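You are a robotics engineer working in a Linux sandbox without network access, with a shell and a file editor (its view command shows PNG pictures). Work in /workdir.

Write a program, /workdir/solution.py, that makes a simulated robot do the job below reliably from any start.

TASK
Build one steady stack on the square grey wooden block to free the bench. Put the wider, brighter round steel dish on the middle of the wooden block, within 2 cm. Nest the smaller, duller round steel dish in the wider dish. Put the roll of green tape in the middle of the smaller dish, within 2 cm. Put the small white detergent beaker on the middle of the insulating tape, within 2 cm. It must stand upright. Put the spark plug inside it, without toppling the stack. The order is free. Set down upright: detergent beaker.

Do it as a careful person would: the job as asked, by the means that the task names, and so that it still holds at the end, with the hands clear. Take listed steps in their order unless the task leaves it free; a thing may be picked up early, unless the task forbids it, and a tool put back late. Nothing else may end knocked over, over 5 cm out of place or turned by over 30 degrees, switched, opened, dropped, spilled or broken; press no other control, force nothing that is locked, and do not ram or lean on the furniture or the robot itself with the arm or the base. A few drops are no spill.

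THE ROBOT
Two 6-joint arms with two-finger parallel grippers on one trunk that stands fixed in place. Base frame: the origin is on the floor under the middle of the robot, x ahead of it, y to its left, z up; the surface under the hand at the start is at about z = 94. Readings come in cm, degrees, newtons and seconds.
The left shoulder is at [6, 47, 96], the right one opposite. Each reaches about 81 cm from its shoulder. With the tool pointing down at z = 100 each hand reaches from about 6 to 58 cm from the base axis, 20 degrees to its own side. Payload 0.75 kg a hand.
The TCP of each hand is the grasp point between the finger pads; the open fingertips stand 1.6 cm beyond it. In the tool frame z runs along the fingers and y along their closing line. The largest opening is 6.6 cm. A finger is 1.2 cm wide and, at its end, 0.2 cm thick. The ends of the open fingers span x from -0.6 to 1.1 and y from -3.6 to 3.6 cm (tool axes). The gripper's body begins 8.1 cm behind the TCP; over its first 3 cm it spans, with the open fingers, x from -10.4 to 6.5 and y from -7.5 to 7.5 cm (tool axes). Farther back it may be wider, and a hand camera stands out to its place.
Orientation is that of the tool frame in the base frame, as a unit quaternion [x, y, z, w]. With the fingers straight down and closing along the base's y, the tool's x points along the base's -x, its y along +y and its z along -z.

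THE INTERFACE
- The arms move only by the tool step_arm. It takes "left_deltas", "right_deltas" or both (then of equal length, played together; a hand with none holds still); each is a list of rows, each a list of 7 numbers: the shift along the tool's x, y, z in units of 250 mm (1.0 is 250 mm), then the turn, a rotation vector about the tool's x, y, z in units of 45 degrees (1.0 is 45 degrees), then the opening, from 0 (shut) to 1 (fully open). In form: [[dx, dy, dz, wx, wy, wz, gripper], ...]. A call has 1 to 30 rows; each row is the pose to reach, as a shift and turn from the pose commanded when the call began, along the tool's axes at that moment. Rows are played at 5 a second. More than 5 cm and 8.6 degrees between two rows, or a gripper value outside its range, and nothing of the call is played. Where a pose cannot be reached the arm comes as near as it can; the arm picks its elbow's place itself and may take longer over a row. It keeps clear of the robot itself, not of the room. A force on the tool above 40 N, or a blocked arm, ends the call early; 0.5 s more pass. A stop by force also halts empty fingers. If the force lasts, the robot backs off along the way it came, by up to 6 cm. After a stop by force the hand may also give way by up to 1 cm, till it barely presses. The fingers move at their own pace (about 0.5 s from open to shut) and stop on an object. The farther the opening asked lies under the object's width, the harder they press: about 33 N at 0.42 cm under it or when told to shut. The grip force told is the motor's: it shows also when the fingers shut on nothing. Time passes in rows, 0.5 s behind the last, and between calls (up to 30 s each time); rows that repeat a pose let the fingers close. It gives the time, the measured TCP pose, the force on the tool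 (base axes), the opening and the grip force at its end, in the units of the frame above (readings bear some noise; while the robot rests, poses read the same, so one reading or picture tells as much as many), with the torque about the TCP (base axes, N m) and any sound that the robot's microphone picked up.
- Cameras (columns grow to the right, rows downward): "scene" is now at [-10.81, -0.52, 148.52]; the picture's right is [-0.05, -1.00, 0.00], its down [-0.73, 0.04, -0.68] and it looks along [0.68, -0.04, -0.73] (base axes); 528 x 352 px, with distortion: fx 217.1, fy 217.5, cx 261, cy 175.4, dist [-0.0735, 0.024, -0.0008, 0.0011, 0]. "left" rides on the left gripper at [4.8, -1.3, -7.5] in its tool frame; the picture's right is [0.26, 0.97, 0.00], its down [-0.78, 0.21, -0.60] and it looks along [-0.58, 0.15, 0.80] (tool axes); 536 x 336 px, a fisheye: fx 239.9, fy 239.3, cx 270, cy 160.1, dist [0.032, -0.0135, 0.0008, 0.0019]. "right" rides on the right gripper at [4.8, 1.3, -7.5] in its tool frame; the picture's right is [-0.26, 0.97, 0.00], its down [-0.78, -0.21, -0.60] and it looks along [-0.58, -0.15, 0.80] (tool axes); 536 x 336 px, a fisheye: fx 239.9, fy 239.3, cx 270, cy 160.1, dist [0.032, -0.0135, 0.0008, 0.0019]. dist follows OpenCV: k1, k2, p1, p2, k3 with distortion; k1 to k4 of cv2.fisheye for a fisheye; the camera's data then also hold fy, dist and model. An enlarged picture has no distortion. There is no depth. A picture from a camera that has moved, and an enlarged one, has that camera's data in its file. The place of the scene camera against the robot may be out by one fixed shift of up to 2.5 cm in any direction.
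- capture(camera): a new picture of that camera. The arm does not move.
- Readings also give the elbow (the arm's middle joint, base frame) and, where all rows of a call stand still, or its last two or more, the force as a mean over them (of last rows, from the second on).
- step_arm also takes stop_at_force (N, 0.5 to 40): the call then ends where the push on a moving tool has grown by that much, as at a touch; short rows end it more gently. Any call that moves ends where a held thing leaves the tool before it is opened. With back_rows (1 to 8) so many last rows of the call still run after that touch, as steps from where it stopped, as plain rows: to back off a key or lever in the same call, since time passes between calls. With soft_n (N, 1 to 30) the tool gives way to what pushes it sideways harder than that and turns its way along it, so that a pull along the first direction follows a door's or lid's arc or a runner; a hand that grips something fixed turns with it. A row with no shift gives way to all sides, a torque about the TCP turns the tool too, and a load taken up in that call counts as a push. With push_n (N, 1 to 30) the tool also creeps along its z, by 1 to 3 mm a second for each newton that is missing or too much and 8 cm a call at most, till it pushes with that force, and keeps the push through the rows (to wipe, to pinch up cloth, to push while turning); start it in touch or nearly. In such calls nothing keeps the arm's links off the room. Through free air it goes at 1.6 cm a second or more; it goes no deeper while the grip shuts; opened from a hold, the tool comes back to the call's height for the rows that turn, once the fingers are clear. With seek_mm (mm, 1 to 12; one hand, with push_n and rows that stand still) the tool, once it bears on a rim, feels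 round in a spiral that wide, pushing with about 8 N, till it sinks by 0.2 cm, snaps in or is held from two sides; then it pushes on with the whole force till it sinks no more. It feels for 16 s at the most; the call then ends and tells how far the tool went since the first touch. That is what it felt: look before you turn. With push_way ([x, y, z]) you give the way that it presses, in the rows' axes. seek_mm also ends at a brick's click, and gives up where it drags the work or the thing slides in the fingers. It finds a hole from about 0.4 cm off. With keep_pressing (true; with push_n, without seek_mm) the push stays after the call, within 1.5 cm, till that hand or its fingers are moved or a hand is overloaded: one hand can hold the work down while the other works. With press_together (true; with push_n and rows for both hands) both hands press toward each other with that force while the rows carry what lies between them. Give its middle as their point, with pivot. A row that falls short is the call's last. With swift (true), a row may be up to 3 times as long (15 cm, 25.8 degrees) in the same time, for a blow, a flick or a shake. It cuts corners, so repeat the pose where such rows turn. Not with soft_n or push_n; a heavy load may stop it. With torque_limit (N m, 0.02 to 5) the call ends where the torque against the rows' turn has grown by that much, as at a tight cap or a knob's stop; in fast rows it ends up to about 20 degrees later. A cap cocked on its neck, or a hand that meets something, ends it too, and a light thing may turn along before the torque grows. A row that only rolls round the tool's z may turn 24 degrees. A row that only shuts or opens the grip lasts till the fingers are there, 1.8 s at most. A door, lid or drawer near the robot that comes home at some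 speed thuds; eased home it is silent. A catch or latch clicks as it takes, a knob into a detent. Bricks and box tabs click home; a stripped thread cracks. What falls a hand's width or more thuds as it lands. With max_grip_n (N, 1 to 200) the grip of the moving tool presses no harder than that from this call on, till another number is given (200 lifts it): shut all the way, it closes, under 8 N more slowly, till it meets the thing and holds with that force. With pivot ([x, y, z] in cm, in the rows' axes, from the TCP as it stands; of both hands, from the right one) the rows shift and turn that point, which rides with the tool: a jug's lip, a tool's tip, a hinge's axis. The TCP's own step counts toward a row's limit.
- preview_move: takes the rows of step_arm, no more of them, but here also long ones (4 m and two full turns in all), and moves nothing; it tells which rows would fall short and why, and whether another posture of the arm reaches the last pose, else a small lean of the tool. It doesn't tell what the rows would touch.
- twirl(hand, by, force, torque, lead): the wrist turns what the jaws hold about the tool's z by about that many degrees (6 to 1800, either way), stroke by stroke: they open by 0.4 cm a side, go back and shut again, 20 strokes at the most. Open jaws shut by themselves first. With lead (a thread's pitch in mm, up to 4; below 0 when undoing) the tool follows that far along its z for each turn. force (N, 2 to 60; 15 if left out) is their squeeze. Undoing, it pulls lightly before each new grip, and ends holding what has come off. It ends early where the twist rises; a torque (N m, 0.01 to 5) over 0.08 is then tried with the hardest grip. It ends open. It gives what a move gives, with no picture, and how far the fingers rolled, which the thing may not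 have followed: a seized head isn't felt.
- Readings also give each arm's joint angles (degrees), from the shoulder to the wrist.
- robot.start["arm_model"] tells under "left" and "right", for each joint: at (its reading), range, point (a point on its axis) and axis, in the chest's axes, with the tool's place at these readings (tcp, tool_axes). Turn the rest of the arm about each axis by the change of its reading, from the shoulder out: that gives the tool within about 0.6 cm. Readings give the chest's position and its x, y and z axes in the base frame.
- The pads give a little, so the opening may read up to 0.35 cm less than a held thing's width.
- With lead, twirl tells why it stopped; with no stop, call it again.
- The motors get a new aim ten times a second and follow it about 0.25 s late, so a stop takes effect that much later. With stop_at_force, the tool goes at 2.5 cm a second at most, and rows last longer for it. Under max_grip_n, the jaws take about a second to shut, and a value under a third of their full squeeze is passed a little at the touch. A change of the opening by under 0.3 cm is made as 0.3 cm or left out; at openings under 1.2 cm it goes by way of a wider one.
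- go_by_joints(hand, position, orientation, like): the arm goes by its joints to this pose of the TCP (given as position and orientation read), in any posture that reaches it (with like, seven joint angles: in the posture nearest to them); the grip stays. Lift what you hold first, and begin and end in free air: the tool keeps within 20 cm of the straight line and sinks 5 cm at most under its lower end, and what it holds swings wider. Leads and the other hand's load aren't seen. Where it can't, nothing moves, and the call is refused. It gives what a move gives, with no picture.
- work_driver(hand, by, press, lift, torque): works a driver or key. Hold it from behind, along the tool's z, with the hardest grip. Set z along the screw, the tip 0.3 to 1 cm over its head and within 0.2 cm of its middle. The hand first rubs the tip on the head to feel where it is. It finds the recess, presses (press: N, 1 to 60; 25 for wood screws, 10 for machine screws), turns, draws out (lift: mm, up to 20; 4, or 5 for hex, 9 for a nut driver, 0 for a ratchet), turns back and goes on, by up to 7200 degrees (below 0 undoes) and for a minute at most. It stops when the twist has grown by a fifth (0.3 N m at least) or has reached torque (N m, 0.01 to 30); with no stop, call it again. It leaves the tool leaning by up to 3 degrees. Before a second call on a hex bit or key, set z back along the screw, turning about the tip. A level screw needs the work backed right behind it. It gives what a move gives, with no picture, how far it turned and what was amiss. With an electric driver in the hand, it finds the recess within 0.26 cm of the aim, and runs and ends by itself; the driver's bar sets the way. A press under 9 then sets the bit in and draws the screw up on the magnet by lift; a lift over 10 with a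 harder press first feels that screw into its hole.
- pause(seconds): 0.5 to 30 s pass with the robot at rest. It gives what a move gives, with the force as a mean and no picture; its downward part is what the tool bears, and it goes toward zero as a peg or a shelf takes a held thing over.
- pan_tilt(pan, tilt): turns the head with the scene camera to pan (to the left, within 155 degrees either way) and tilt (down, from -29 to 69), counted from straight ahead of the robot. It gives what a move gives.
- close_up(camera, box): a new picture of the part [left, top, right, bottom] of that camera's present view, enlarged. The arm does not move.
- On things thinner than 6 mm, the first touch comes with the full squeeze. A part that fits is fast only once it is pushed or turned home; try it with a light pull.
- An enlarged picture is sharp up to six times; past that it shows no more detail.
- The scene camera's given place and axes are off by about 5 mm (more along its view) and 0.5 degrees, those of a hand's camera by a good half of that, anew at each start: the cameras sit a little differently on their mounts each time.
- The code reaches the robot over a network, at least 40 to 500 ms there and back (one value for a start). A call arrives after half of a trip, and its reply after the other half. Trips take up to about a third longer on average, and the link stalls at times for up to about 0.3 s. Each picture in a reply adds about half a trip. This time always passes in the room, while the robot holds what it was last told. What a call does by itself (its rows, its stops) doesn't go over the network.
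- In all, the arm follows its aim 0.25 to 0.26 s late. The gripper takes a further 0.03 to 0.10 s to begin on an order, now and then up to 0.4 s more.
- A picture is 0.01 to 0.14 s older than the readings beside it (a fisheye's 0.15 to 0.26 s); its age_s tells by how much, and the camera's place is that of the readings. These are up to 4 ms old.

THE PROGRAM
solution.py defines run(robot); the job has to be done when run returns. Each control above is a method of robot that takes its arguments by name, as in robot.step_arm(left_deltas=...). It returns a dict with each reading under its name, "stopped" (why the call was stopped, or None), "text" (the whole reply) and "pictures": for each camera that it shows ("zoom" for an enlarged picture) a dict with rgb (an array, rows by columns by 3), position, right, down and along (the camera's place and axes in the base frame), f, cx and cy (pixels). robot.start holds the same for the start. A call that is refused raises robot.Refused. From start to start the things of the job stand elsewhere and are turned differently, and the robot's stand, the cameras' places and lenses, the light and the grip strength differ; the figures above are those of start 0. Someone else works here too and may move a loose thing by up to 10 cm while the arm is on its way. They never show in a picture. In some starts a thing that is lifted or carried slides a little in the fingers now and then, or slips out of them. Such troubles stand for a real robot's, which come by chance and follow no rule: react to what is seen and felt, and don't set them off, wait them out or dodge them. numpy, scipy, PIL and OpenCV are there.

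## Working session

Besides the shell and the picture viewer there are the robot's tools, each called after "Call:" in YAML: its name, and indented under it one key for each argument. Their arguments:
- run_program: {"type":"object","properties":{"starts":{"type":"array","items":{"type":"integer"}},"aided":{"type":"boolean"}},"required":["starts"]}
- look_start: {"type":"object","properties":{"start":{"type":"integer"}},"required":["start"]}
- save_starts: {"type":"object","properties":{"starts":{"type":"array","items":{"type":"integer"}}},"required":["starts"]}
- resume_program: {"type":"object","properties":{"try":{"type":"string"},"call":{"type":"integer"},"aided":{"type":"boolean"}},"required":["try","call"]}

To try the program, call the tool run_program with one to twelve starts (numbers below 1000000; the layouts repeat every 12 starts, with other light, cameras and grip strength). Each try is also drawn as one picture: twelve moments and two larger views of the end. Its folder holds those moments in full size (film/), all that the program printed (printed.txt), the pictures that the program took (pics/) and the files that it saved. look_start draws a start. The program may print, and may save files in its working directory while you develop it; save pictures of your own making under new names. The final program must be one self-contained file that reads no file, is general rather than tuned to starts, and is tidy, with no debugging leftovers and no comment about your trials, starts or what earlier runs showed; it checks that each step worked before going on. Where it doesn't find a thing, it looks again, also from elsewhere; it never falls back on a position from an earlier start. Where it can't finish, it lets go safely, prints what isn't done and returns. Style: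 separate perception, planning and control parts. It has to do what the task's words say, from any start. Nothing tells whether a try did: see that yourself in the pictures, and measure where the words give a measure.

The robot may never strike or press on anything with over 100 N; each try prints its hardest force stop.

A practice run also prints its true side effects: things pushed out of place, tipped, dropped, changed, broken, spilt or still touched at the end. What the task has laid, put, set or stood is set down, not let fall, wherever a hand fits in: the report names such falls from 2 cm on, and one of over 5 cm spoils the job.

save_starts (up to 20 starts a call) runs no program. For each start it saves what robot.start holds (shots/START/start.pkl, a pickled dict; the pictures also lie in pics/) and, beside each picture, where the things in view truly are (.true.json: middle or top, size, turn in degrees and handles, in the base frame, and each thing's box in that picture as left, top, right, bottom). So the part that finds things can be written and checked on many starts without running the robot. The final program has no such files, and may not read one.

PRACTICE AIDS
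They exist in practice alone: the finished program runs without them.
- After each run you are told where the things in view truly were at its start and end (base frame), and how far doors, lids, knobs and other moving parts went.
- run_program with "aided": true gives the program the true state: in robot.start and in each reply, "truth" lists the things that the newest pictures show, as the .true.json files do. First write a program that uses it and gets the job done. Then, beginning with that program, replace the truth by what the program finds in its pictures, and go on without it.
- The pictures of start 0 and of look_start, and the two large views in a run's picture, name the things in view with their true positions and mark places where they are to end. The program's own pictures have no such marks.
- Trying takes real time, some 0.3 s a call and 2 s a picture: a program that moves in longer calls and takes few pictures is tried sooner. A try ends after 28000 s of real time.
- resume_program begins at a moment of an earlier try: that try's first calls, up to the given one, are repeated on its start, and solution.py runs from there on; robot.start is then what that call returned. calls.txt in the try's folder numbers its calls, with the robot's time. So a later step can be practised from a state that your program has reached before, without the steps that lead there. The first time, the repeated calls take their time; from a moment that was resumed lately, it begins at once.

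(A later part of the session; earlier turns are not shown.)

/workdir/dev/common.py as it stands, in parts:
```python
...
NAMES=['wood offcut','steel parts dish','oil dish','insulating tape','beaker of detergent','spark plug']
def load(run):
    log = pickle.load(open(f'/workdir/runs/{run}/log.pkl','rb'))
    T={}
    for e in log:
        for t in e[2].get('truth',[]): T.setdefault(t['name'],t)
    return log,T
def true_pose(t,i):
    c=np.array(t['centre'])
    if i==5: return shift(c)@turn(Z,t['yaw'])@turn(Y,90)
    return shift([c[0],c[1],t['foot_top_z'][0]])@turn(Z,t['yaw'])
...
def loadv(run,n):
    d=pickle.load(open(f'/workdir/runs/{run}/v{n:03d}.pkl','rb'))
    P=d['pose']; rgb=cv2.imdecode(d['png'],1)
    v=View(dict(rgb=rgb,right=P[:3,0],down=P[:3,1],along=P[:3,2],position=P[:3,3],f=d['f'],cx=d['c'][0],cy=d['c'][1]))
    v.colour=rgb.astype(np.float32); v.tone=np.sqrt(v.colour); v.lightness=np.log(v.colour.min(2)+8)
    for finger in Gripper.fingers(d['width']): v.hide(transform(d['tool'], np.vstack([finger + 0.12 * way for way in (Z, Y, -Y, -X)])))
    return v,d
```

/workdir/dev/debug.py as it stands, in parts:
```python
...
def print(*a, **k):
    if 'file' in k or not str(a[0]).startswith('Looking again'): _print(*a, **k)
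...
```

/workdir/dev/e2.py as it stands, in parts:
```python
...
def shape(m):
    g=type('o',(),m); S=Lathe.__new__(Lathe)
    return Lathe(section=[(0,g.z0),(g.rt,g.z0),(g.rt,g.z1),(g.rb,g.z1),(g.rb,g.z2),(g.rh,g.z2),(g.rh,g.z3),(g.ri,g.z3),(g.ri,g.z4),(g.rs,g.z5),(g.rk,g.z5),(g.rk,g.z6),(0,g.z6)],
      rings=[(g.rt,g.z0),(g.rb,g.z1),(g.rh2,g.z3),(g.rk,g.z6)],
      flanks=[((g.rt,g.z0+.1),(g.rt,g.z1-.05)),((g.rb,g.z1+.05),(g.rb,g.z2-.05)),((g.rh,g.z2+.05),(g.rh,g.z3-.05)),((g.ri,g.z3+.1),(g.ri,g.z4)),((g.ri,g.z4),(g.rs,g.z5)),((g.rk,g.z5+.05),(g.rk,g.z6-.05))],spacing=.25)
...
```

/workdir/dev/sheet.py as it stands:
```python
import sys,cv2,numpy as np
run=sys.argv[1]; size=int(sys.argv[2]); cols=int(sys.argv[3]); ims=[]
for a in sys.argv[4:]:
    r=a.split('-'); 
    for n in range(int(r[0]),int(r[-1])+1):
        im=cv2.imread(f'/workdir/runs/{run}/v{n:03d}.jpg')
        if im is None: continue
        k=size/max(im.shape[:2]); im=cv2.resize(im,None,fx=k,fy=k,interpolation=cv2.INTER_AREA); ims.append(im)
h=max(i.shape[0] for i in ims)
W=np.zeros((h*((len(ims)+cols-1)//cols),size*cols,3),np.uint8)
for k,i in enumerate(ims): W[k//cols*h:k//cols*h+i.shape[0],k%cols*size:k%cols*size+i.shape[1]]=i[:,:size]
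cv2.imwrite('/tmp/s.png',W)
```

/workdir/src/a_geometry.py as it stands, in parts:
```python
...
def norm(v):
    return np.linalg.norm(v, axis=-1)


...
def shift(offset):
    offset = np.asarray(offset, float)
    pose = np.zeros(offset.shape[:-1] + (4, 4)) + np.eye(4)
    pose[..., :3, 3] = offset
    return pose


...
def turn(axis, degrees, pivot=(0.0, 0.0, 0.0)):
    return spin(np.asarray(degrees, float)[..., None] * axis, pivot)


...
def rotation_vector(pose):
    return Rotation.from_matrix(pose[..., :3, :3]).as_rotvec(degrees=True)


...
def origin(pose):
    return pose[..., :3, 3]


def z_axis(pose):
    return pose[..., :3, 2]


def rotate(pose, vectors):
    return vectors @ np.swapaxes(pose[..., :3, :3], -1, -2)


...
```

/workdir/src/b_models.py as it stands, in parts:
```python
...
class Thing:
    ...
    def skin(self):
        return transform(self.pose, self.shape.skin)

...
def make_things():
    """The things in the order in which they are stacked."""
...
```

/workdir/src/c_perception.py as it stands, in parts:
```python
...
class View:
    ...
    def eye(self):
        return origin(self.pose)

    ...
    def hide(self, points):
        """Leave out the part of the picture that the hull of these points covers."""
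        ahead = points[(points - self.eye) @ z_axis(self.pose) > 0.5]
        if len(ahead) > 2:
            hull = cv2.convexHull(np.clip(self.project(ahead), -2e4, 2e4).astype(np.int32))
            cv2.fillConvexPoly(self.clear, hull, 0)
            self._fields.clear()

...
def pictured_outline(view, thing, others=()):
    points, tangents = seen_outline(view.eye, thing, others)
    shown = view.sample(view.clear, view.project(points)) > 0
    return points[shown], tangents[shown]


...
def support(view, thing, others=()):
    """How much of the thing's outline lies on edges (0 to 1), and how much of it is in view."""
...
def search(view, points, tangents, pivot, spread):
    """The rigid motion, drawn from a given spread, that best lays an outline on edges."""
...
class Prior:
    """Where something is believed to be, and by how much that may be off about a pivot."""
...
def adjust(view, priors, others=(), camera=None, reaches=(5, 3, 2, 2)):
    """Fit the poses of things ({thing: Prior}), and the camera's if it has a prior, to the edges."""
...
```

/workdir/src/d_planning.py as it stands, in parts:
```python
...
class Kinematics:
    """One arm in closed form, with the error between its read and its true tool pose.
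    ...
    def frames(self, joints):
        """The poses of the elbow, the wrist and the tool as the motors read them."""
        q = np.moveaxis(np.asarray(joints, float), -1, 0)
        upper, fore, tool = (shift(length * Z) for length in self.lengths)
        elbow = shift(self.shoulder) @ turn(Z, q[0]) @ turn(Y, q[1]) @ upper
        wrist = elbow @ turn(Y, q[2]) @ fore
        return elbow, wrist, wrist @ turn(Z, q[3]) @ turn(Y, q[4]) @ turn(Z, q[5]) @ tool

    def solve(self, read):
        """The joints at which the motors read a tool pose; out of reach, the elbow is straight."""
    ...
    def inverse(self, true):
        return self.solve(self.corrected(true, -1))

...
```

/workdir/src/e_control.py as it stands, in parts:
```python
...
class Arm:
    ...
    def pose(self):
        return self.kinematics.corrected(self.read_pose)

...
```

```bash
cd /workdir/dev && cat > h1.py <<'EOF'
# true tool pose per look, by registering against true poses
from common import *
import json, os, re
out={}
for run in sys.argv[1:]:
    js=sorted(glob.glob(f'/workdir/runs/{run}/pics/*.json'))
    cams=[json.load(open(j)) for j in js if not os.path.basename(j).startswith('000') and 'true' not in j]
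    cams=[c for c in cams if 'position' in c and c['position'][2]<140]
    hands=dict()
    pk=sorted(glob.glob(f'/workdir/runs/{run}/v*.pkl'))
    print(run,len(cams),len(pk))
    rows=[]
    for c,p in zip(cams,pk):
        n=int(p[-7:-4]); v,d=loadv(run,n)
        C=shift(c['position']); l,_,r=np.linalg.svd(np.stack([c[k] for k in('right','down','along')],1)); C[:3,:3]=l@r
        m=inverse(d['tool'])@d['pose']; hand='left' if m[0,0]>0 else 'right'
        m0=m.copy(); m0[:3,3]=(4.8,-1.3 if hand=='left' else 1.3,-7.5)
        read=C@inverse(m0)
        things=make_things(); off=[]
        for i,t in enumerate(things):
            T=d['truth'].get(NAMES[i])
            if T is None or i==5 or i==d['held'] or T.get('tilt',0)>1: continue
            t.pose=true_pose(T,i)
            if d['after_poses'][i] is not None: off.append(origin(d['after_poses'][i])-origin(t.pose))
        if not off: continue
        if d['held'] is not None:
            h=make_things()[d['held']]; h.pose=d['tool']@inverse(d['grasp']); v.hide(h.skin())
        st=[t for t in things if t.pose is not None]
        v.pose=shift(-np.median(off,0))@d['after']
        vis=[t for t in st if support(v,t,st)[1]>.15]
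        if not vis: continue
        piv=origin(v.pose@inverse(m))
        pts,tan=map(np.vstack,zip(*(pictured_outline(v,t,st) for t in vis)))
        v.pose=inverse(search(v,pts,tan,piv,[.3,.3,.3,1,1,1]))@v.pose
        adjust(v,{t:Prior(t.pose,[.05,.05,.02,.1,.1,.5]) for t in vis},st,Prior(v.pose,[1,1,1,4,4,4],piv),(6,4,3,2))
        s=np.array([support(v,t,st) for t in vis]); good=(s[:,0]>.6)
        w=s[good,1].sum()
        rows.append(dict(n=n,hand=hand,read=read,true=v.pose@inverse(m),w=w,k=good.sum(),bad=(~good).sum(),held=d['held']))
    out[run]=rows
    pickle.dump(rows,open(f'/tmp/h_{run}.pkl','wb'))
EOF
(python3 h1.py 010_start0 010_start1 010_start7 009_start2 > /tmp/a.txt 2>&1 &) ; python3 h1.py 010_start6 009_start3 010_start5 009_start1 007_start9; sleep 20; cat /tmp/a.txt
```

```text
010_start6 59 59
009_start3 44 44
010_start5 34 34
009_start1 4 4
007_start9 36 36
010_start0 44 44
010_start1 39 39
010_start7 57 57
009_start2 46 46Traceback (most recent call last):
  File "/workdir/dev/h1.py", line 27, in <module>
    h=make_things()[d['held']]; h.pose=d['tool']@inverse(d['grasp']); v.hide(h.skin())
                                                         ~^^^^^^^^^
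KeyError: 'grasp'
```

```bash
cd /workdir/dev && cat > h2.py <<'EOF'
from common import *
start=pickle.load(open('/workdir/shots/0/start.pkl','rb'))
K={h:Kinematics(start,h) for h in('left','right')}
def axes(k,q):
    el,wr,tool=k.frames(q); sh=k.shoulder
    a0=Z; a1=rotate(turn(Z,q[0]),Y); a3=z_axis(wr); a4=rotate(wr@turn(Z,q[3]),Y); a5=z_axis(tool)
    return [(a0,sh),(a1,sh),(a1,origin(el)),(a3,origin(wr)),(a4,origin(wr)),(a5,origin(wr))],el,wr,tool
def feats(k,q,kind):
    ax,el,wr,tool=axes(k,q); p=origin(tool)
    cols=[np.r_[np.radians(np.cross(a,p-c)),a] for a,c in ax]
    F=list(cols)
    if kind>=1:
        # gravity levers
        pts=[(origin(el)+k.shoulder)/2,(origin(el)+origin(wr))/2,(origin(wr)+p)/2]
        for j,use in ((1,(0,1,2)),(2,(1,2)),(3,(2,)),(4,(2,))):
            a,c=ax[j]; tq=sum(np.cross(pts[u]-c,-Z)@a for u in use)/len(use)/(30 if j<3 else 10)
            F.append(cols[j]*tq)
    if kind>=2:
        F+= [np.r_[e,0,0,0] for e in np.eye(3)]
    if kind>=3:
        F+= [np.r_[tool[:3,i],0,0,0] for i in range(3)]+[np.r_[0,0,0,tool[:3,i]] for i in range(2)]
    return np.array(F).T
for f in sorted(glob.glob('/tmp/h_*.pkl')):
    rows=pickle.load(open(f,'rb'))
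    for hand in K:
        R=[r for r in rows if r['hand']==hand and r['w']>1.0 and r['k']>=2 and r['bad']<=1]
        if len(R)<8: continue
        E=np.array([np.r_[origin(r['true'])-origin(r['read']),rotation_vector(r['true']@inverse(r['read']))] for r in R])
        Q=[K[hand].solve(r['read']) for r in R]
        H=[turn(Z,-q[0]) for q in Q]
        Eh=np.array([np.r_[rotate(h,e[:3]),rotate(h,e[3:])] for h,e in zip(H,E)])
        print(f[7:-4],hand,len(R),'mean',Eh.mean(0),'sd',Eh.std(0))
        W=np.array([1/.15]*3+[1/.5]*3)
        for kind in range(4):
            A=np.array([feats(K[hand],q,kind) for q in Q]); n=A.shape[2]
            pr=np.r_[[3]*6,[2]*4,[.3]*3,[.3]*3,[.4]*2][:n]
            x=np.linalg.lstsq(np.vstack([(A*W[:,None]).reshape(-1,n),np.diag(1/pr)]),np.r_[(E*W).ravel(),np.zeros(n)],rcond=None)[0]
            res=E-A@x; res=np.array([np.r_[rotate(h,e[:3]),rotate(h,e[3:])] for h,e in zip(H,res)])
            print('   ',kind,'rms',np.sqrt((res**2).mean(0)),'x',np.round(x,1))
EOF
python3 h2.py
```

```text
009_start2 right 16 mean [-0.06 -0.5   0.13  2.14  0.99 -0.77] sd [0.31 0.19 0.21 0.55 0.8  0.71]
    0 rms [0.28 0.21 0.23 0.54 0.85 0.96] x [-1.6  0.6 -1.3  2.   1.3 -0.9]
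    1 rms [0.27 0.2  0.16 0.59 0.82 0.98] x [-1.6  1.4 -2.4  2.2  1.4 -0.9 -1.   1.2 -0.6 -0.1]
    2 rms [0.26 0.17 0.15 0.54 0.79 0.85] x [-1.4  0.5  0.7  2.1  0.1 -0.3 -0.6 -0.1 -0.1 -0.   0.3  0.1  0.7]
    3 rms [0.14 0.14 0.14 0.59 0.59 0.82] x [-1.3 -0.5  1.2  1.8  0.1 -0.2 -0.1  0.1  0.6  0.2  0.3  0.3  0.4 -0.3  0.  -0.1 -0.1  0.4]
009_start3 left 20 mean [ 0.22 -0.24  0.13  1.01 -0.74 -3.24] sd [0.24 0.32 0.14 0.93 1.23 1.07]
    0 rms [0.24 0.31 0.11 0.77 0.78 1.21] x [-0.4 -0.  -0.1  0.1 -0.6  3.2]
    1 rms [0.24 0.29 0.1  0.85 0.78 1.17] x [-0.3  0.1  0.3  0.1 -0.3  3.2 -0.1 -0.3 -0.4 -1.2]
    2 rms [0.22 0.29 0.1  0.86 0.78 1.17] x [-0.5 -0.   0.9  0.1 -0.6  3.1 -0.1 -0.7 -0.4 -1.1  0.1  0.1  0.2]
    3 rms [0.15 0.15 0.1  0.63 0.78 1.12] x [-0.6  0.1 -1.3  0.1 -0.6  2.9 -0.1  1.6 -0.1 -1.4 -0.   0.5 -0.2 -0.5 -0.1 -0.   0.1  0.6]
010_start0 left 12 mean [ 0.29  0.13 -0.44  3.02  1.55 -2.13] sd [0.2  0.22 0.22 0.31 0.62 0.5 ]
    0 rms [0.22 0.13 0.18 0.27 0.43 0.71] x [-0.4  1.9 -3.   1.9  2.6  2.1]
    1 rms [0.21 0.13 0.18 0.27 0.33 0.69] x [-0.4  2.8 -2.   1.9  2.1  2.1 -0.8 -1.3  0.2  1. ]
    2 rms [0.16 0.11 0.17 0.23 0.36 0.56] x [-1.   1.6  0.6  2.1  0.9  1.7 -0.5 -1.6  0.2  0.6  0.6  0.   0.5]
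    3 rms [0.1  0.07 0.1  0.22 0.31 0.46] x [-0.9  1.4  0.4  2.4  0.3  1.8 -0.5 -0.9 -0.4  1.1  0.1  0.   0.3 -0.4  0.2 -0.1  0.4  0.3]
010_start0 right 10 mean [ 0.31  0.13  0.29 -0.79  0.78 -0.51] sd [0.1  0.19 0.12 0.62 0.72 0.56]
    0 rms [0.16 0.16 0.18 0.67 0.48 0.37] x [ 0.6  1.1 -2.3 -1.3  1.5  1.5]
    1 rms [0.17 0.18 0.13 0.61 0.32 0.36] x [ 0.6  2.  -2.9 -1.1  1.3  1.4 -1.   0.7  0.3  1.1]
    2 rms [0.1  0.15 0.12 0.5  0.36 0.32] x [ 0.3  0.5 -0.7 -0.9  0.8  1.1 -0.4  0.1  0.9  1.1  0.2  0.5  0.2]
    3 rms [0.08 0.07 0.09 0.33 0.25 0.3 ] x [ 0.5  0.4 -0.5 -1.2  0.4  1.3 -0.6  0.3  1.4  0.7 -0.   0.1  0.2 -0.5 -0.1  0.2 -0.5  0.2]
010_start1 left 15 mean [ 0.05 -0.2   0.06 -1.05  0.13 -1.56] sd [0.3  0.25 0.22 0.45 0.86 0.87]
    0 rms [0.29 0.22 0.18 0.42 0.59 0.73] x [ 0.4  0.3 -0.7 -1.6  0.5  2. ]
    1 rms [0.26 0.19 0.17 0.49 0.64 0.73] x [ 0.4  0.8  0.2 -1.6  0.6  1.9 -0.6 -1.  -0.8 -0.5]
    2 rms [0.25 0.18 0.17 0.54 0.55 0.69] x [ 1.   1.2 -1.1 -1.7  1.1  2.5 -0.7 -0.6 -0.7 -0.6 -0.3 -0.2 -0.3]
    3 rms [0.08 0.09 0.11 0.37 0.34 0.68] x [ 0.6  1.  -1.6 -1.7  0.9  2.2 -0.6  0.1  0.5  0.4 -0.2  0.1 -0.2 -0.4  0.   0.2 -0.2  0.2]
010_start5 left 9 mean [ 0.64 -0.26  0.09  2.41 -0.22 -3.55] sd [0.13 0.18 0.13 0.71 0.27 0.38]
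    0 rms [0.19 0.13 0.09 0.2  0.3  0.12] x [-0.8  1.2 -1.8  1.3  0.2  3.4]
    1 rms [0.19 0.13 0.1  0.2  0.28 0.12] x [-0.8  1.2 -2.1  1.3  0.1  3.4  0.   0.3 -0.1  0.2]
    2 rms [0.1  0.13 0.08 0.2  0.2  0.14] x [-0.9  0.3  0.2  1.3 -1.   3.3  0.3 -0.2 -0.2  0.2  0.2 -0.1  0.5]
    3 rms [0.07 0.05 0.03 0.17 0.18 0.11] x [-0.9 -0.2 -0.4  1.1 -0.5  3.4  0.6  0.3 -0.2  0.1 -0.  -0.   0.2 -0.4  0.1  0.1 -0.1  0.1]
010_start6 left 20 mean [ 0.44 -0.59  0.03  2.43 -2.54  1.28] sd [0.27 0.26 0.47 0.48 0.39 1.02]
    0 rms [0.22 0.24 0.21 0.57 0.6  1.39] x [-1.9 -0.6  0.6  2.7 -2.7 -2.2]
    1 rms [0.21 0.24 0.17 0.59 0.66 1.4 ] x [-1.9 -0.6  2.4  2.7 -2.7 -2.2 -0.1 -2.3 -0.3 -0. ]
    2 rms [0.21 0.22 0.16 0.49 0.34 1.14] x [-0.6 -0.  -0.7  2.7 -1.4 -1.3 -0.2 -0.5 -0.5 -0.3 -0.7 -0.6 -0.6]
    3 rms [0.11 0.13 0.13 0.31 0.31 1.05] x [-0.3 -1.  -1.1  2.4 -1.2 -0.9  0.6  0.5  1.2  0.5 -0.6 -0.7 -0.5 -0.4 -0.   0.3 -0.3 -0.2]
010_start7 left 20 mean [-0.78 -0.17 -0.64  7.56  0.69 -1.32] sd [0.5  0.28 0.64 0.33 0.48 1.25]
    0 rms [0.19 0.35 0.13 0.51 0.93 0.6 ] x [-4.1 -0.5 -0.4  7.   0.6 -2.5]
    1 rms [0.19 0.3  0.12 0.44 0.88 0.57] x [-4.2 -0.8 -0.4  7.7  0.5 -2.6  0.6  0.1 -1.5  1.1]
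    2 rms [0.18 0.13 0.11 0.28 0.54 0.6 ] x [-2.6 -0.2 -1.   7.5  1.3 -1.2  0.1  0.4 -0.4 -0.   0.7 -0.8  0. ]
    3 rms [0.11 0.12 0.1  0.23 0.43 0.57] x [-2.5  0.1 -0.8  7.   1.9 -1.2 -0.3 -0.4  0.2  0.9  0.5 -0.5 -0.  -0.2 -0.1  0.3 -0.4  0.3]
```

```bash
cd /workdir/dev && cat > h3.py <<'EOF'
from common import *
from scipy.optimize import minimize
start=pickle.load(open('/workdir/shots/0/start.pkl','rb'))
K={h:Kinematics(start,h) for h in('left','right')}
def groups(k,q):
    el,wr,tool=k.frames(q); sh=k.shoulder; p=origin(tool); H=turn(Z,q[0])[:3,:3]
    ax=[(Z,sh),(H[:,1],sh),(H[:,1],origin(el)),(z_axis(wr),origin(wr)),(rotate(wr@turn(Z,q[3]),Y),origin(wr)),(z_axis(tool),origin(wr))]
    rot=lambda a,c: np.r_[np.radians(np.cross(a,p-c)),a]
    G=dict(jarm=[rot(*a) for a in ax[:3]], jwr=[rot(*a) for a in ax[3:]],
      hshift=[np.r_[e,0,0,0] for e in H.T], tshift=[np.r_[e,0,0,0] for e in tool[:3,:3].T], bshift=[np.r_[e,0,0,0] for e in np.eye(3)],
      hrot=[rot(e,p) for e in H.T], hrotw=[rot(e,p-0+0*e+(origin(wr)-p)+Z*(-k.lengths[2])) for e in H.T], trot=[rot(e,p) for e in tool[:3,:3].T],
      jtcp=[rot(a,p) for a,_ in ax[3:]])
    return G
seqs=[]
for f in sorted(glob.glob('/tmp/h_*.pkl')):
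    rows=pickle.load(open(f,'rb'))
    for hand in K:
        R=[r for r in rows if r['hand']==hand and r['w']>0.9 and r['k']>=2 and r['bad']<=1]
        if len(R)<8: continue
        E=np.array([np.r_[origin(r['true'])-origin(r['read']),rotation_vector(r['true']@inverse(r['read']))] for r in R])
        Q=np.array([K[hand].solve(r['read']) for r in R])
        G=[groups(K[hand],q) for q in Q]
        seqs.append((E,Q,{g:np.array([np.array(x[g]).T for x in G]) for g in G[0]}))
def cov(seq,p):
    E,Q,G=seq; n=len(E); C=np.zeros((6*n,6*n))
    for g in G:
        if g in p: A=G[g].reshape(6*n,-1); C+=p[g]**2*A@A.T
    D=norm((Q[:,None]-Q[None])*np.array([1,1,.7,1,1,.5]))
    C+=np.kron(np.exp(-D/p['L']),np.diag([p['rp']**2]*3+[p['rr']**2]*3))
    return C+np.kron(np.eye(n),np.diag([p['np']**2]*3+[p['nr']**2]*3))
def nll(p):
    t=0
    for s in seqs:
        C=cov(s,p); L=np.linalg.cholesky(C); y=np.linalg.solve(L,s[0].ravel()); t+=.5*y@y+np.log(np.diag(L)).sum()
    return t
def pred(p):
    r=[];r0=[]
    for s in seqs:
        C=cov(s,p); E,Q,_=s
        for i in range(1,len(E)):
            if norm(Q[i]-Q[i-1])<25: continue
            m=C[6*i:6*i+6,:6*i]@np.linalg.solve(C[:6*i,:6*i],E[:i].ravel()); r.append(E[i]-m)
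            h=turn(Z,Q[i,0]-Q[i-1,0]); r0.append(E[i]-np.r_[rotate(h,E[i-1,:3]),rotate(h,E[i-1,3:])])
    return np.array(r),np.array(r0)
base=dict(L=60,rp=.2,rr=.6,np=.08,nr=.3)
for use in (['jarm','jwr','hshift','tshift','bshift','hrot','hrotw','trot','jtcp'],['hshift','hrot'],['hshift','hrotw','trot','tshift'],['jarm','jwr','hshift','tshift'],['hshift','hrotw','jtcp','tshift']):
    p0={**base,**{g:(.3 if 'shift' in g else 1.5) for g in use}}; ks=list(p0)
    o=minimize(lambda x:nll(dict(zip(ks,np.exp(x)))),np.log([p0[k] for k in ks]),method='L-BFGS-B',options=dict(maxiter=25))
    p=dict(zip(ks,np.exp(o.x))); r,r0=pred(p)
    print(round(o.fun,1),{k:round(float(v),2) for k,v in p.items()}); print('   rms',np.sqrt((r**2).mean(0)),'max',np.abs(r).max(0),len(r))
print('now rms',np.sqrt((r0**2).mean(0)),'max',np.abs(r0).max(0))
EOF
OMP_NUM_THREADS=1 python3 h3.py
```

```text
-383.9 {'L': 19.33, 'rp': 0.14, 'rr': 0.71, 'np': 0.07, 'nr': 0.35, 'jarm': 0.7, 'jwr': 2.13, 'hshift': 0.04, 'tshift': 0.23, 'bshift': 0.38, 'hrot': 0.12, 'hrotw': 0.06, 'trot': 0.33, 'jtcp': 0.16}
   rms [0.27 0.21 0.18 0.77 0.88 0.87] max [0.96 0.51 0.49 2.48 4.22 2.98] 60
-290.6 {'L': 91.62, 'rp': 0.41, 'rr': 1.18, 'np': 0.0, 'nr': 0.43, 'hshift': 0.17, 'hrot': 2.19}
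   rms [0.29 0.33 0.31 0.91 0.89 0.97] max [0.78 0.82 1.04 2.54 3.76 3.35] 60
-338.8 {'L': 71.18, 'rp': 0.26, 'rr': 1.02, 'np': 0.07, 'nr': 0.43, 'hshift': 0.13, 'hrotw': 1.82, 'trot': 0.9, 'tshift': 0.23}
   rms [0.26 0.27 0.18 0.8  0.95 0.99] max [0.81 0.84 0.52 2.28 4.1  3.49] 60
-364.4 {'L': 108.59, 'rp': 0.24, 'rr': 1.02, 'np': 0.08, 'nr': 0.47, 'jarm': 0.73, 'jwr': 2.0, 'hshift': 0.14, 'tshift': 0.22}
   rms [0.28 0.21 0.18 0.8  0.86 0.91] max [1.   0.59 0.51 2.64 3.93 3.16] 60
-353.8 {'L': 55.48, 'rp': 0.25, 'rr': 0.86, 'np': 0.06, 'nr': 0.43, 'hshift': 0.14, 'hrotw': 1.43, 'jtcp': 1.55, 'tshift': 0.23}
   rms [0.25 0.27 0.22 0.78 0.84 0.92] max [0.79 0.84 0.58 2.47 3.91 3.25] 60
now rms [0.38 0.47 0.45 1.09 1.03 1.05] max [0.91 1.19 1.62 2.84 4.31 2.87]
```

```bash
cd /workdir
awk '/^== pick spark/,0' runs/010_start1/log.txt | cut -c1-170 | grep -v 'wooden\|wide d\|small '; echo; awk '/^== pick spark/,0' runs/010_start6/log.txt | cut -c1-170 | head -24
```

```text
== pick spark plug left Inside cost 3.1 q [ -26.   52.   40.   25.  101. -116.] grasp [-1.21  0.    1.97] [ 0.88 -0.   -0.47]
  c94 t170 l to [ 54.2   29.96 101.66] miss [ 0.05  0.03 -0.4 ] 0.7 F[-24.  13.  -9.] w3.1 trail [-0.1 -0.3  1.  -0.6 -0.6 -0.3] 
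#32 look c95 1.5s bias [-0.13  0.18  0.04 -0.26  0.18 -1.15]
     + spark  0.67@1.00 err[ 0.13  0.5  -0.04] tilt90/0
  c96 t172 l to [54.23 31.31 99.02] miss [ 0.04 -0.09 -0.18] 0.5 F[-25.  13.  -7.] w3.1 trail [-0.2 -0.4  1.1 -0.2 -0.9 -0.2] 
#33 look c97 1.3s bias [-0.16  0.39 -0.13 -1.09 -0.19 -1.05]
     + spark  0.66@1.00 err[ 0.1   0.29 -0.04] tilt90/0
  c98 t174 l to [54.16 31.1  99.02] miss [ 0.05 -0.04 -0.16] 0.6 F[-10.   6.  -3.] w3.1 trail [ 0.2  0.   0.3 -0.6 -0.4 -0.3] 
  c99 t177 l to [54.13 32.51 96.37] miss [ 0.05 -0.41 -0.35] 0.8 F[ 24. -16.   7.] w3.1 trail [-0.4  1.8 -0.8 -0.7  0.1  0. ] 
  c100 grip (0.0, 40.0) w0.97 f29.0 moved [ 0.02  0.21 -0.04] F[ 25. -15.   7.] 
  c101 t180 l to [54.2  32.31 99.98] miss [-0.03 -0.   -0.22] 0.4 F[-24.  13.  -8.] w0.97 trail [ 0.1 -0.3  1.2 -0.7 -0.9 -0.6] 
#34 look c102 1.5s bias [-0.16  0.39 -0.13 -1.09 -0.19 -1.05]
     H spark  0.72@0.26 err[0.15 0.09 0.09] tilt91/1 grasp [-0.79 -0.03  2.17] [ 0.9  -0.   -0.45]
== place spark plug Inside
  c105 t194 l to [ 37.7   21.83 118.5 ] miss [-0.13  0.13  0.27] 0.6 F[0. 0. 4.] w0.97 trail [-0.2 -0.6  0.3  0.1 -0.  -0.6] 
#35 look c106 1.8s bias [-0.38  0.35  0.14 -1.32  1.35 -1.01]
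     + beaker 0.86@0.12 err[ 0.21  0.34 -0.1 ] tilt1/0
     H spark  0.60@0.30 err[0.14 0.47 0.51] tilt21/68 grasp [-0.61 -0.03  2.27] [ 0.88 -0.   -0.48]
  c107 t197 l to [ 37.9   21.78 114.03] miss [-0.    0.13  0.25] 0.7 F[ 4. -6.  7.] w0.97 trail [-0.4  0.5 -0.1  0.1  0.4 -0.5] 
  c108 t198 l to [ 37.9   21.78 114.03] miss [-0.01 -0.04  0.07] 0.2 F[ 5. -8.  7.] w0.97 trail [-0.3  0.8  0.   0.5  0.2 -0.5] 
#36 look c109 1.6s bias [-0.39  0.33 -0.05 -0.97  1.04 -1.  ]
     + beaker 0.72@0.11 err[ 0.22  0.35 -0.1 ] tilt1/0
     H spark  0.59@0.34 err[-0.01  0.5   0.22] tilt20/67 grasp [-0.44 -0.09  2.38] [ 0.86 -0.   -0.5 ]
  c110 t201 l to [ 38.1   21.69 112.06] miss [-0.1  -0.07 -0.03] 0.4 F[-0. -2.  6.] w0.97 trail [-0.4 -0.6  0.4  0.5 -0.1 -0.5] 
#37 look c111 2.3s bias [-0.36  0.34 -0.38 -0.89  0.75 -1.02]
     + beaker 0.98@0.28 err[ 0.32  0.38 -0.1 ] tilt1/0
     H spark  0.56@0.51 err[-0.77  0.57 -0.11] tilt14/65 grasp [ 0.73 -0.1   2.56] [ 0.79  0.02 -0.61]
  c112 t203 l to [ 39.33  21.51 111.79] miss [-0.14  0.01 -0.12] 0.4 F[ -9.   9. -10.] w0.97 trail [-0.4 -0.5  1.   0.2 -0.4 -0.6] 
#38 look c113 1.5s bias [-0.38  0.28 -0.35 -1.02  0.49 -0.99]
     + beaker 0.79@0.13 err[ 0.34  0.38 -0.1 ] tilt1/0
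     H spark  0.60@0.52 err[-0.75  0.69  0.11] tilt22/57 grasp [ 0.74 -0.12  2.55] [ 0.79  0.02 -0.62]
  c114 t206 l to [ 39.34  21.49 110.12] miss [ 0.16  0.12 -0.04] 0.7 F[ 1. -1.  6.] w0.97 trail [-0.3 -0.6  0.6  0.2 -0.5 -0.5] 
  c115 grip (1.8,) w1.77 f0.1 moved [-0.01 -0.02 -0.01] F[-4.  3. -5.] 
  c116 t211 l to [ 36.49  21.98 115.26] miss [ 0.1   0.07 -0.15] 0.5 F[ 2.  0. -8.] w1.77 trail [ 0.3  1.1  1.1 -0.5 -0.6 -0.1] 
!! MOVED beaker of detergent [37.5, 21.5, 106.5]->[39.0, 21.5, 106.5] tilt 0
#39 look c117 1.9s bias [-0.41  0.25 -0.32 -1.41  0.7  -1.05]
     + beaker 0.95@0.70 err[ 0.26  0.38 -0.09] tilt1/0
     - spark  0.27@0.71 err[-1.66  0.59  1.49] tilt22/65
!! lost spark plug
  c119 t219 l to [ 43.52  18.7  117.62] miss [ 0.03  0.09 -0.08] 0.4 F[-15.  12. -16.] w6.6 trail [-0.1 -0.7  1.5 -0.1 -0.8  0.2] 
#40 look c120 1.4s bias [-0.2   0.41 -0.02 -0.88 -0.5  -1.45]
     + beaker 0.96@0.83 err[ 0.17  0.37 -0.09] tilt1/0
   ? inside True (np.float64(0.7369633076697867), 1.0)  err[ 0.14  0.41 -0.33] tilt27/65
  c121 t225 l to [ 29.39  47.41 116.25] miss [-0.21  0.06  0.12] 1.0 F[10. -0.  9.] w6.6 trail [ 0.6  0.6  0.3 -0.7 -0.5  0.7] 

== pick spark plug left Inside cost 5.1 q [ 10.  57.  29. -17. 110. -46.] grasp [-0.86  0.    2.75] [ 0.94 -0.   -0.34]
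  c103 t186 l to [ 57.2   52.04 101.66] miss [ 0.13 -0.05 -0.08] 0.5 F[-25.  -5. -10.] w3.19 trail [-0.   0.4 -0.3 -0.5  0.4 -0.1] 
#33 look c104 1.1s bias [-0.3   0.27 -0.32  3.18 -1.21  1.06]
     + spark  0.64@1.00 err[-0.46  0.12 -0.04] tilt90/0
!! setback the pose is out of reach
== pick spark plug left Inside cost 4.9 q [ 10.  57.  29. -18. 110. -47.] grasp [-0.86  0.    2.75] [ 0.94 -0.   -0.34]
  c105 t189 l to [ 57.22  51.83 101.66] miss [-0.11  0.03  0.26] 0.6 F[4. 2. 7.] w3.19 trail [ 0.4 -0.4  0.5 -0.4 -0.2  0.2] 
#34 look c106 1.1s bias [-0.3   0.26 -0.28  3.18 -1.23  1.07]
     + spark  0.65@1.00 err[-0.47  0.12 -0.04] tilt90/0
!! setback the pose is out of reach
== pick spark plug left Inside cost 4.9 q [ 10.  57.  29. -18. 110. -47.] grasp [-0.86  0.    2.75] [ 0.94 -0.   -0.34]
  c107 t191 l to [ 57.22  51.83 101.66] miss [-0.01  0.   -0.06] 0.2 F[-16.  -3.  -3.] w3.19 trail [ 0.2 -0.   0.1 -0.3 -0.2 -0. ] 
#35 look c108 1.0s bias [-0.29  0.26 -0.15  3.06 -1.17  1.08]
     + spark  0.65@1.00 err[-0.48  0.12 -0.04] tilt90/0
!! setback the pose is out of reach
== pick spark plug left Inside cost 4.8 q [ 10.  57.  30. -17. 109. -47.] grasp [-0.86  0.    2.75] [ 0.94 -0.   -0.34]
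  c109 t194 l to [ 57.2   51.83 101.66] miss [ 0.03 -0.01 -0.04] 0.3 F[4. 2. 7.] w3.19 trail [ 0.2  0.  -0.  -0.5 -0.1  0. ] 
#36 look c110 1.4s bias [-0.3   0.28 -0.2   3.22 -1.23  1.03]
     + spark  0.65@1.00 err[-0.46  0.11 -0.04] tilt90/0
!! setback the pose is out of reach
== pick spark plug left Inside cost 4.9 q [ 10.  57.  29. -18. 109. -47.] grasp [-0.86  0.    2.75] [ 0.94 -0.   -0.34]
  c111 t196 l to [ 57.22  51.82 101.66] miss [-0.06 -0.02  0.01] 0.5 F[-14.  -3.  -2.] w3.19 trail [ 0.2  0.1 -0.1 -0.5 -0.1 -0. ] 
#37 look c112 1.0s bias [-0.3   0.26 -0.22  3.26 -1.29  1.06]
     + spark  0.65@1.00 err[-0.46  0.12 -0.04] tilt90/0
```

```bash
cd /workdir && python3 dev/sheet.py 010_start1 400 4 32-39
```

```text
(no output)
```

View /tmp/s.png

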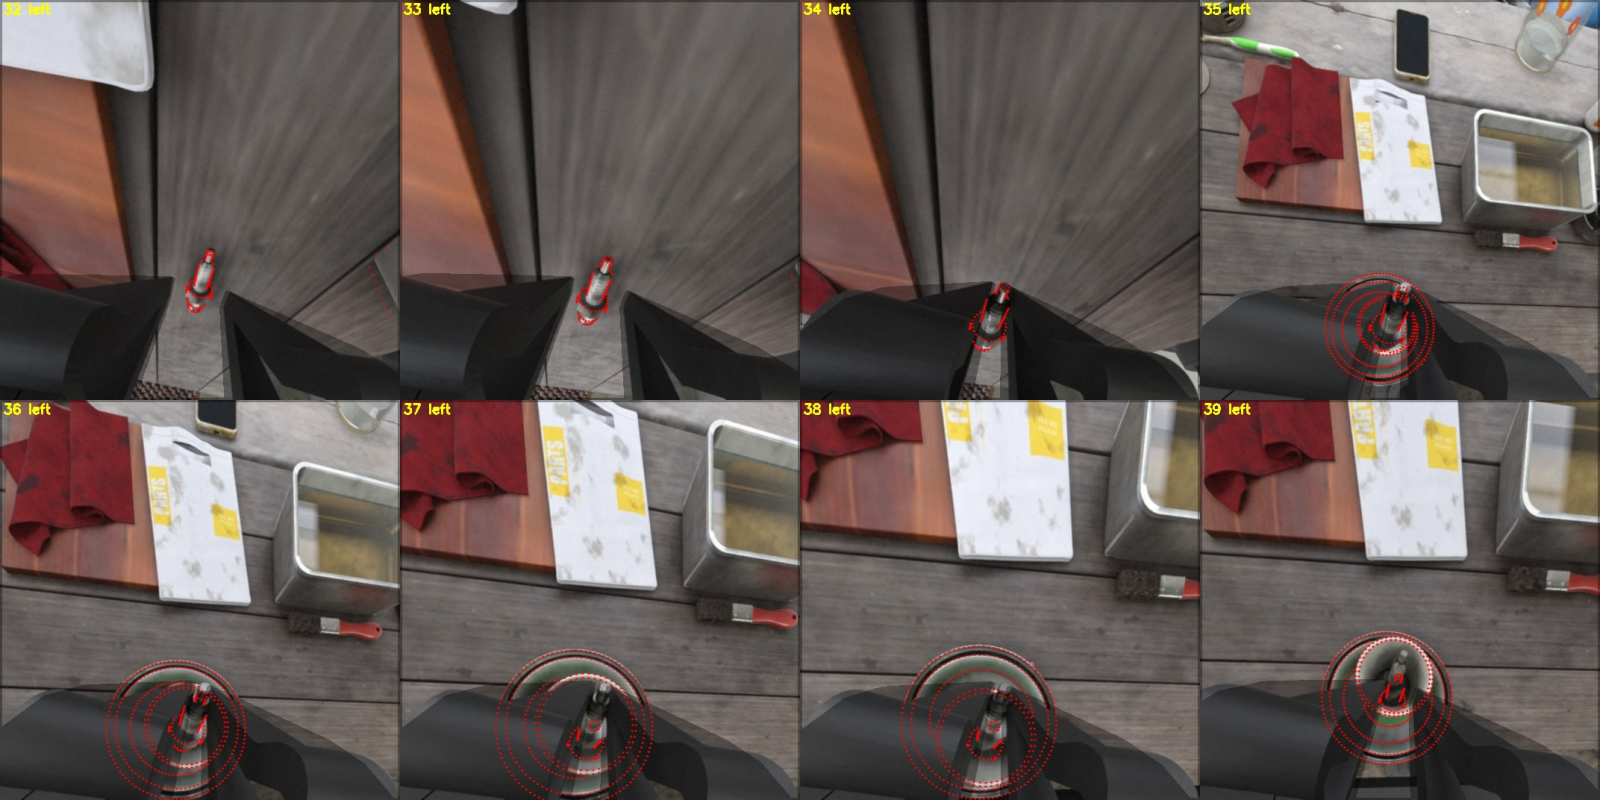

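```bash
cd /workdir && for r in 010_start0 010_start1 010_start6 010_start7 009_start2 009_start3; do echo $r; python3 - $r <<'EOF'
import sys,re
cur=None;out=[]
for l in open(f'runs/{sys.argv[1]}/log.txt'):
    if l.startswith('== pick'):
        m=re.search(r'pick (\w+).* grasp (\[.*?\]) (\[.*?\])',l); cur=[m[1],m[2]+m[3],[]]; out.append(cur)
    m=re.search(r' H .*? (\S+@\S+) err(\[.*?\]) tilt(\S+) grasp (\[.*?\]) (\[.*?\])',l)
    if m: cur[2].append(m.groups())
for n,g,h in out:
    if h: print('  ',n.ljust(6),re.sub(r'\s+',' ',g),'->',re.sub(r'\s+',' ',h[0][3]+h[0][4]),'->',re.sub(r'\s+',' ',h[-1][3]+h[-1][4]),len(h),h[-1][0],h[-1][2],'ez',h[0][1].strip('[]').split()[2],h[-1][1].strip('[]').split()[2])
EOF
done; grep grip runs/010_start5/log.txt | head -3 | cut -c1-80
```

```text
010_start0
   wide   [0.5 7.18 3.87][ 0. -0.28 -0.96] -> [0.37 7.05 4.01][-0.01 -0.32 -0.95] -> [0.42 7.06 4.41][ 0.02 -0.33 -0.94] 4 0.88@0.41 1/1 ez -0.08 -0.41
   small  [ 0.35 -6.25 3.32][ 0.31 0.24 -0.92] -> [ 0.45 -6.18 3.32][ 0.3 0.25 -0.92] -> [ 0.39 -6.45 3.5 ][ 0.31 0.26 -0.91] 5 0.71@0.54 0/2 ez -0.09 -0.14
   tape   [-2.21 -0.81 2.19][ 0.17 -0.47 -0.87] -> [-2.15 -0.91 2.5 ][ 0.16 -0.45 -0.88] -> [-2.17 -0.88 2.45][ 0.15 -0.44 -0.89] 4 0.86@0.51 1/1 ez 0.08 0.09
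   beaker [-0. -0.02 6.63][ 0. 0.5 -0.87] -> [-0.01 -0.02 6.33][-0. 0.5 -0.86] -> [ 0. -0.05 6.33][-0. 0.5 -0.87] 4 0.89@0.71 1/0 ez 0.1 -0.12
   spark  [-0.86 0. 2.75][ 0.94 -0. -0.34] -> [-0.76 -0.11 2.68][ 0.94 -0.01 -0.34] -> [-1.05 -0.19 2.56][ 0.96 0. -0.27] 6 0.61@0.26 27/67 ez -0.11 -0.14
010_start1
   wide   [-6.37 3.37 3.95][ 0.05 -0.43 -0.9 ] -> [-6.57 3.08 4.1 ][ 0.16 -0.45 -0.88] -> [-6.7 3.27 4.42][ 0.16 -0.44 -0.88] 4 0.88@0.43 0/1 ez -0.03 -0.07
   small  [-2.61 5.71 3.58][ 0.07 -0.18 -0.98] -> [-2.2 5.8 3.16][ 0.05 -0.19 -0.98] -> [-2.17 5.78 3.05][ 0.05 -0.19 -0.98] 4 0.82@0.42 0/2 ez 0.18 -0.17
   tape   [-0.33 2.35 2.21][-0.17 0. -0.98] -> [-0.43 2.35 1.69][-0.17 0.01 -0.98] -> [-0.35 2.37 1.81][-0.17 0.01 -0.99] 4 0.85@0.50 1/1 ez 0.01 0.08
   beaker [-0.02 0.01 6.63][ 0.47 -0.17 -0.87] -> [-0.04 -0.07 5.68][ 0.47 -0.16 -0.87] -> [-0.1 -0.05 5.85][ 0.47 -0.17 -0.87] 4 0.85@0.71 1/1 ez 0.01 -0.1
   spark  [-1.21 0. 1.97][ 0.88 -0. -0.47] -> [-0.79 -0.03 2.17][ 0.9 -0. -0.45] -> [ 0.74 -0.12 2.55][ 0.79 0.02 -0.62] 5 0.60@0.52 22/57 ez 0.09 0.11
010_start6
   wide   [-4.23 5.82 3.87][ 0.18 -0.21 -0.96] -> [-4.06 5.62 3.86][ 0.21 -0.25 -0.95] -> [-4.25 5.65 3.7 ][ 0.24 -0.27 -0.93] 5 0.85@0.42 1/1 ez -0.17 0.05
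   small  [0.5 6.26 3.58][ 0. -0.19 -0.98] -> [-0.16 6.26 3.43][ 0. -0.2 -0.98] -> [-0.15 6.18 3.52][ 0.01 -0.2 -0.98] 4 0.73@0.45 0/1 ez -0.1 -0.
   tape   [0.5 2.35 2.15][ 0. 0. -1.] -> [0.48 2.32 2.1 ][-0.01 -0. -1. ] -> [0.48 2.33 2. ][-0.01 -0. -1. ] 4 0.85@0.56 1/1 ez -0.11 0.28
   beaker [0.01 0.01 6.63][-0.25 -0.43 -0.87] -> [0.03 0.1 6.29][-0.25 -0.43 -0.87] -> [-0.01 0.09 6.31][-0.25 -0.42 -0.87] 4 0.85@0.69 0/1 ez 0.16 0.17
   spark  [-0.85 0.15 2.75][ 0.93 -0.16 -0.34] -> [-0.58 0.01 2.99][ 0.92 -0.16 -0.35] -> [-0.59 0. 3. ][ 0.92 -0.16 -0.36] 4 0.76@0.50 21/70 ez 0.16 0.32
010_start7
   wide   [0.5 7.18 3.87][ 0. -0.28 -0.96] -> [0.4 6.96 3.8 ][ 0.01 -0.35 -0.94] -> [0.45 6.99 3.72][-0.01 -0.37 -0.93] 4 0.84@0.57 0/0 ez -0.04 0.38
   small  [0.5 6.26 3.58][ 0. -0.19 -0.98] -> [0.58 6.28 3.69][ 0. -0.18 -0.98] -> [0.57 6.34 3.67][-0.01 -0.18 -0.98] 4 0.71@0.58 1/1 ez -0.05 -0.13
   tape   [ 2.23 -0.9 2.15][-0. -0. -1.] -> [ 2.31 -0.85 2.12][-0.01 -0. -1. ] -> [ 2.29 -0.86 2.11][-0. 0.01 -1. ] 4 0.84@0.57 0/3 ez -0.04 0.04
   beaker [0.01 0.01 6.63][-0.32 -0.38 -0.87] -> [0.18 0.15 6. ][-0.34 -0.39 -0.86] -> [0.21 0.13 5.94][-0.34 -0.38 -0.86] 5 0.86@0.70 1/2 ez -0.04 0.17
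   spark  [-0.85 0.15 2.75][ 0.93 -0.16 -0.34] -> [-0.88 0.25 2.91][ 0.93 -0.17 -0.33] -> [-1.42 0.3 2.89][ 0.95 -0.17 -0.28] 5 0.76@0.35 27/67 ez -0.02 0.27
009_start2
   wide   [0.5 7.18 3.87][ 0. -0.28 -0.96] -> [-0.15 7.15 3.91][-0.02 -0.34 -0.94] -> [-0.19 7.21 4.15][ 0. -0.33 -0.94] 4 0.90@0.52 1/1 ez 0.02 -0.08
   small  [-5.17 -3.56 3.58][ 0.17 0.1 -0.98] -> [-4.97 -3.95 3.52][ 0.12 0.1 -0.99] -> [-4.86 -3.86 3.28][ 0.14 0.1 -0.99] 4 0.84@0.48 1/3 ez -0.19 -0.11
   tape   [1.89 1.48 2.15][ 0. -0. -1.] -> [1.91 1.54 2.16][-0.01 0. -1. ] -> [1.89 1.55 2.16][-0.01 0.01 -1. ] 4 0.78@0.55 0/1 ez 0.01 -0.02
   beaker [-0.01 0.01 6.63][ 0.25 -0.43 -0.87] -> [ 0.09 -0.03 6.59][ 0.25 -0.43 -0.87] -> [ 0.07 -0.03 6.64][ 0.25 -0.44 -0.86] 4 0.81@0.71 1/0 ez -0.04 -0.01
   spark  [-0.92 -0.16 -0.17][0.95 0.17 0.26] -> [-0.68 -0.19 -0.25][0.96 0.17 0.24] -> [-0.69 -0.18 -0.29][0.95 0.17 0.26] 4 0.65@0.79 90/4 ez -0.1 0.34
   spark  [-0.74 0. 2.86][ 0.88 -0. -0.47] -> [-0.61 0.04 2.95][ 0.88 0. -0.47] -> [-0.52 0.07 2.97][ 0.87 -0.01 -0.49] 4 0.73@0.51 22/91 ez 0.15 0.3
009_start3
   wide   [-6.86 2.21 3.95][ 0.13 -0.41 -0.9 ] -> [-6.93 1.85 4.11][ 0.17 -0.44 -0.88] -> [-7.01 1.93 4.42][ 0.19 -0.42 -0.89] 4 0.86@0.42 0/1 ez 0.04 0.04
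   small  [-2.61 5.71 3.58][ 0.07 -0.18 -0.98] -> [-2.96 5.58 3.47][ 0.07 -0.19 -0.98] -> [-2.92 5.71 3.74][ 0.07 -0.2 -0.98] 5 0.72@0.52 0/2 ez 0.07 0.09
   tape   [-1.13 2.12 2.15][ 0. 0. -1.] -> [-1.07 1.95 1.73][-0.02 -0.01 -1. ] -> [-1.07 1.95 1.94][-0.02 0.02 -1. ] 5 0.84@0.57 2/1 ez -0.02 0.39
   beaker [0. 0.02 6.63][-0.09 -0.49 -0.87] -> [-0.06 0.13 5.99][-0.1 -0.48 -0.87] -> [-0.06 0.18 6.02][-0.09 -0.48 -0.87] 4 0.81@0.71 0/3 ez 0.06 0.32
   spark  [-0.85 -0.15 2.75][ 0.93 0.16 -0.34] -> [-0.68 -0.23 3.09][ 0.93 0.17 -0.32] -> [-0.78 -0.24 3.16][ 0.92 0.16 -0.35] 5 0.71@0.52 22/67 ez -0.12 0.43
  c18 grip (0.0, 40.0) w0.39 f33.1 moved [ 0.05 -0.12  0.  ] F[  9. -10.  13.] 
  c28 grip (0.0,) w0.38 f32.9 moved [-0.02 -0.01 -0.09] F[ 5. -5.  3.] 
  c76 grip (0.0,) w0.25 f32.9 moved [ 0.    0.   -0.01] F[ 3.  1. 13.] 
```

```bash
cd /workdir/dev && python3 - <<'EOF'
s=open('h3.py').read()
s=s[:s.index('def cov(seq,p)')]+'''
def cov(seq,p):
    E,Q,G=seq; n=len(E); C=np.zeros((6*n,6*n))
    for g in G:
        if g in p: A=G[g].reshape(6*n,-1); C+=p[g]**2*A@A.T
    J=np.concatenate([G['jarm'],G['jwr']],2)
    for j in range(6):
        D=np.abs(Q[:,None,j]-Q[None,:,j]) if PER else norm(Q[:,None]-Q[None]); a=J[:,:,j].ravel()
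        C+=p['pa' if j<3 else 'pw%d'%j]**2*np.outer(a,a)*np.kron(np.exp(-(D+p['d0']*(1-np.eye(n)))/p['L']),np.ones((6,6)))
    return C+np.kron(np.eye(n),np.diag([p['np']**2]*3+[p['nr']**2]*3))
'''+s[s.index('def nll'):s.index('base=dict')]+'''
for PER in (0,1):
    p0=dict(L=30,d0=2,pa=.25,pw3=.8,pw4=.8,pw5=.8,np=.08,nr=.3,jarm=.7,jwr=2,tshift=.25,bshift=.4); ks=list(p0)
    o=minimize(lambda x:nll(dict(zip(ks,np.exp(x)))),np.log([p0[k] for k in ks]),method='L-BFGS-B',options=dict(maxiter=40))
    p=dict(zip(ks,np.exp(o.x))); r,r0=pred(p)
    print(round(o.fun,1),{k:round(float(v),2) for k,v in p.items()}); print('   rms',np.sqrt((r**2).mean(0)),'max',np.abs(r).max(0),len(r))
'''
open('h4.py','w').write(s)
EOF
OMP_NUM_THREADS=1 python3 h4.py; cp -r /workdir/src /workdir/dev/src_run010
```

```text
-324.3 {'L': 68.86, 'd0': 0.0, 'pa': 0.15, 'pw3': 0.0, 'pw4': 0.0, 'pw5': 0.66, 'np': 0.12, 'nr': 0.71, 'jarm': 0.74, 'jwr': 2.25, 'tshift': 0.24, 'bshift': 0.46}
   rms [0.27 0.21 0.18 0.83 0.9  0.87] max [0.99 0.51 0.52 2.63 4.15 2.87] 60
-319.7 {'L': 19.87, 'd0': 0.0, 'pa': 0.12, 'pw3': 0.0, 'pw4': 0.0, 'pw5': 0.58, 'np': 0.13, 'nr': 0.72, 'jarm': 0.74, 'jwr': 2.23, 'tshift': 0.25, 'bshift': 0.47}
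   rms [0.27 0.21 0.19 0.84 0.91 0.85] max [0.97 0.5  0.51 2.63 4.17 2.74] 60
```

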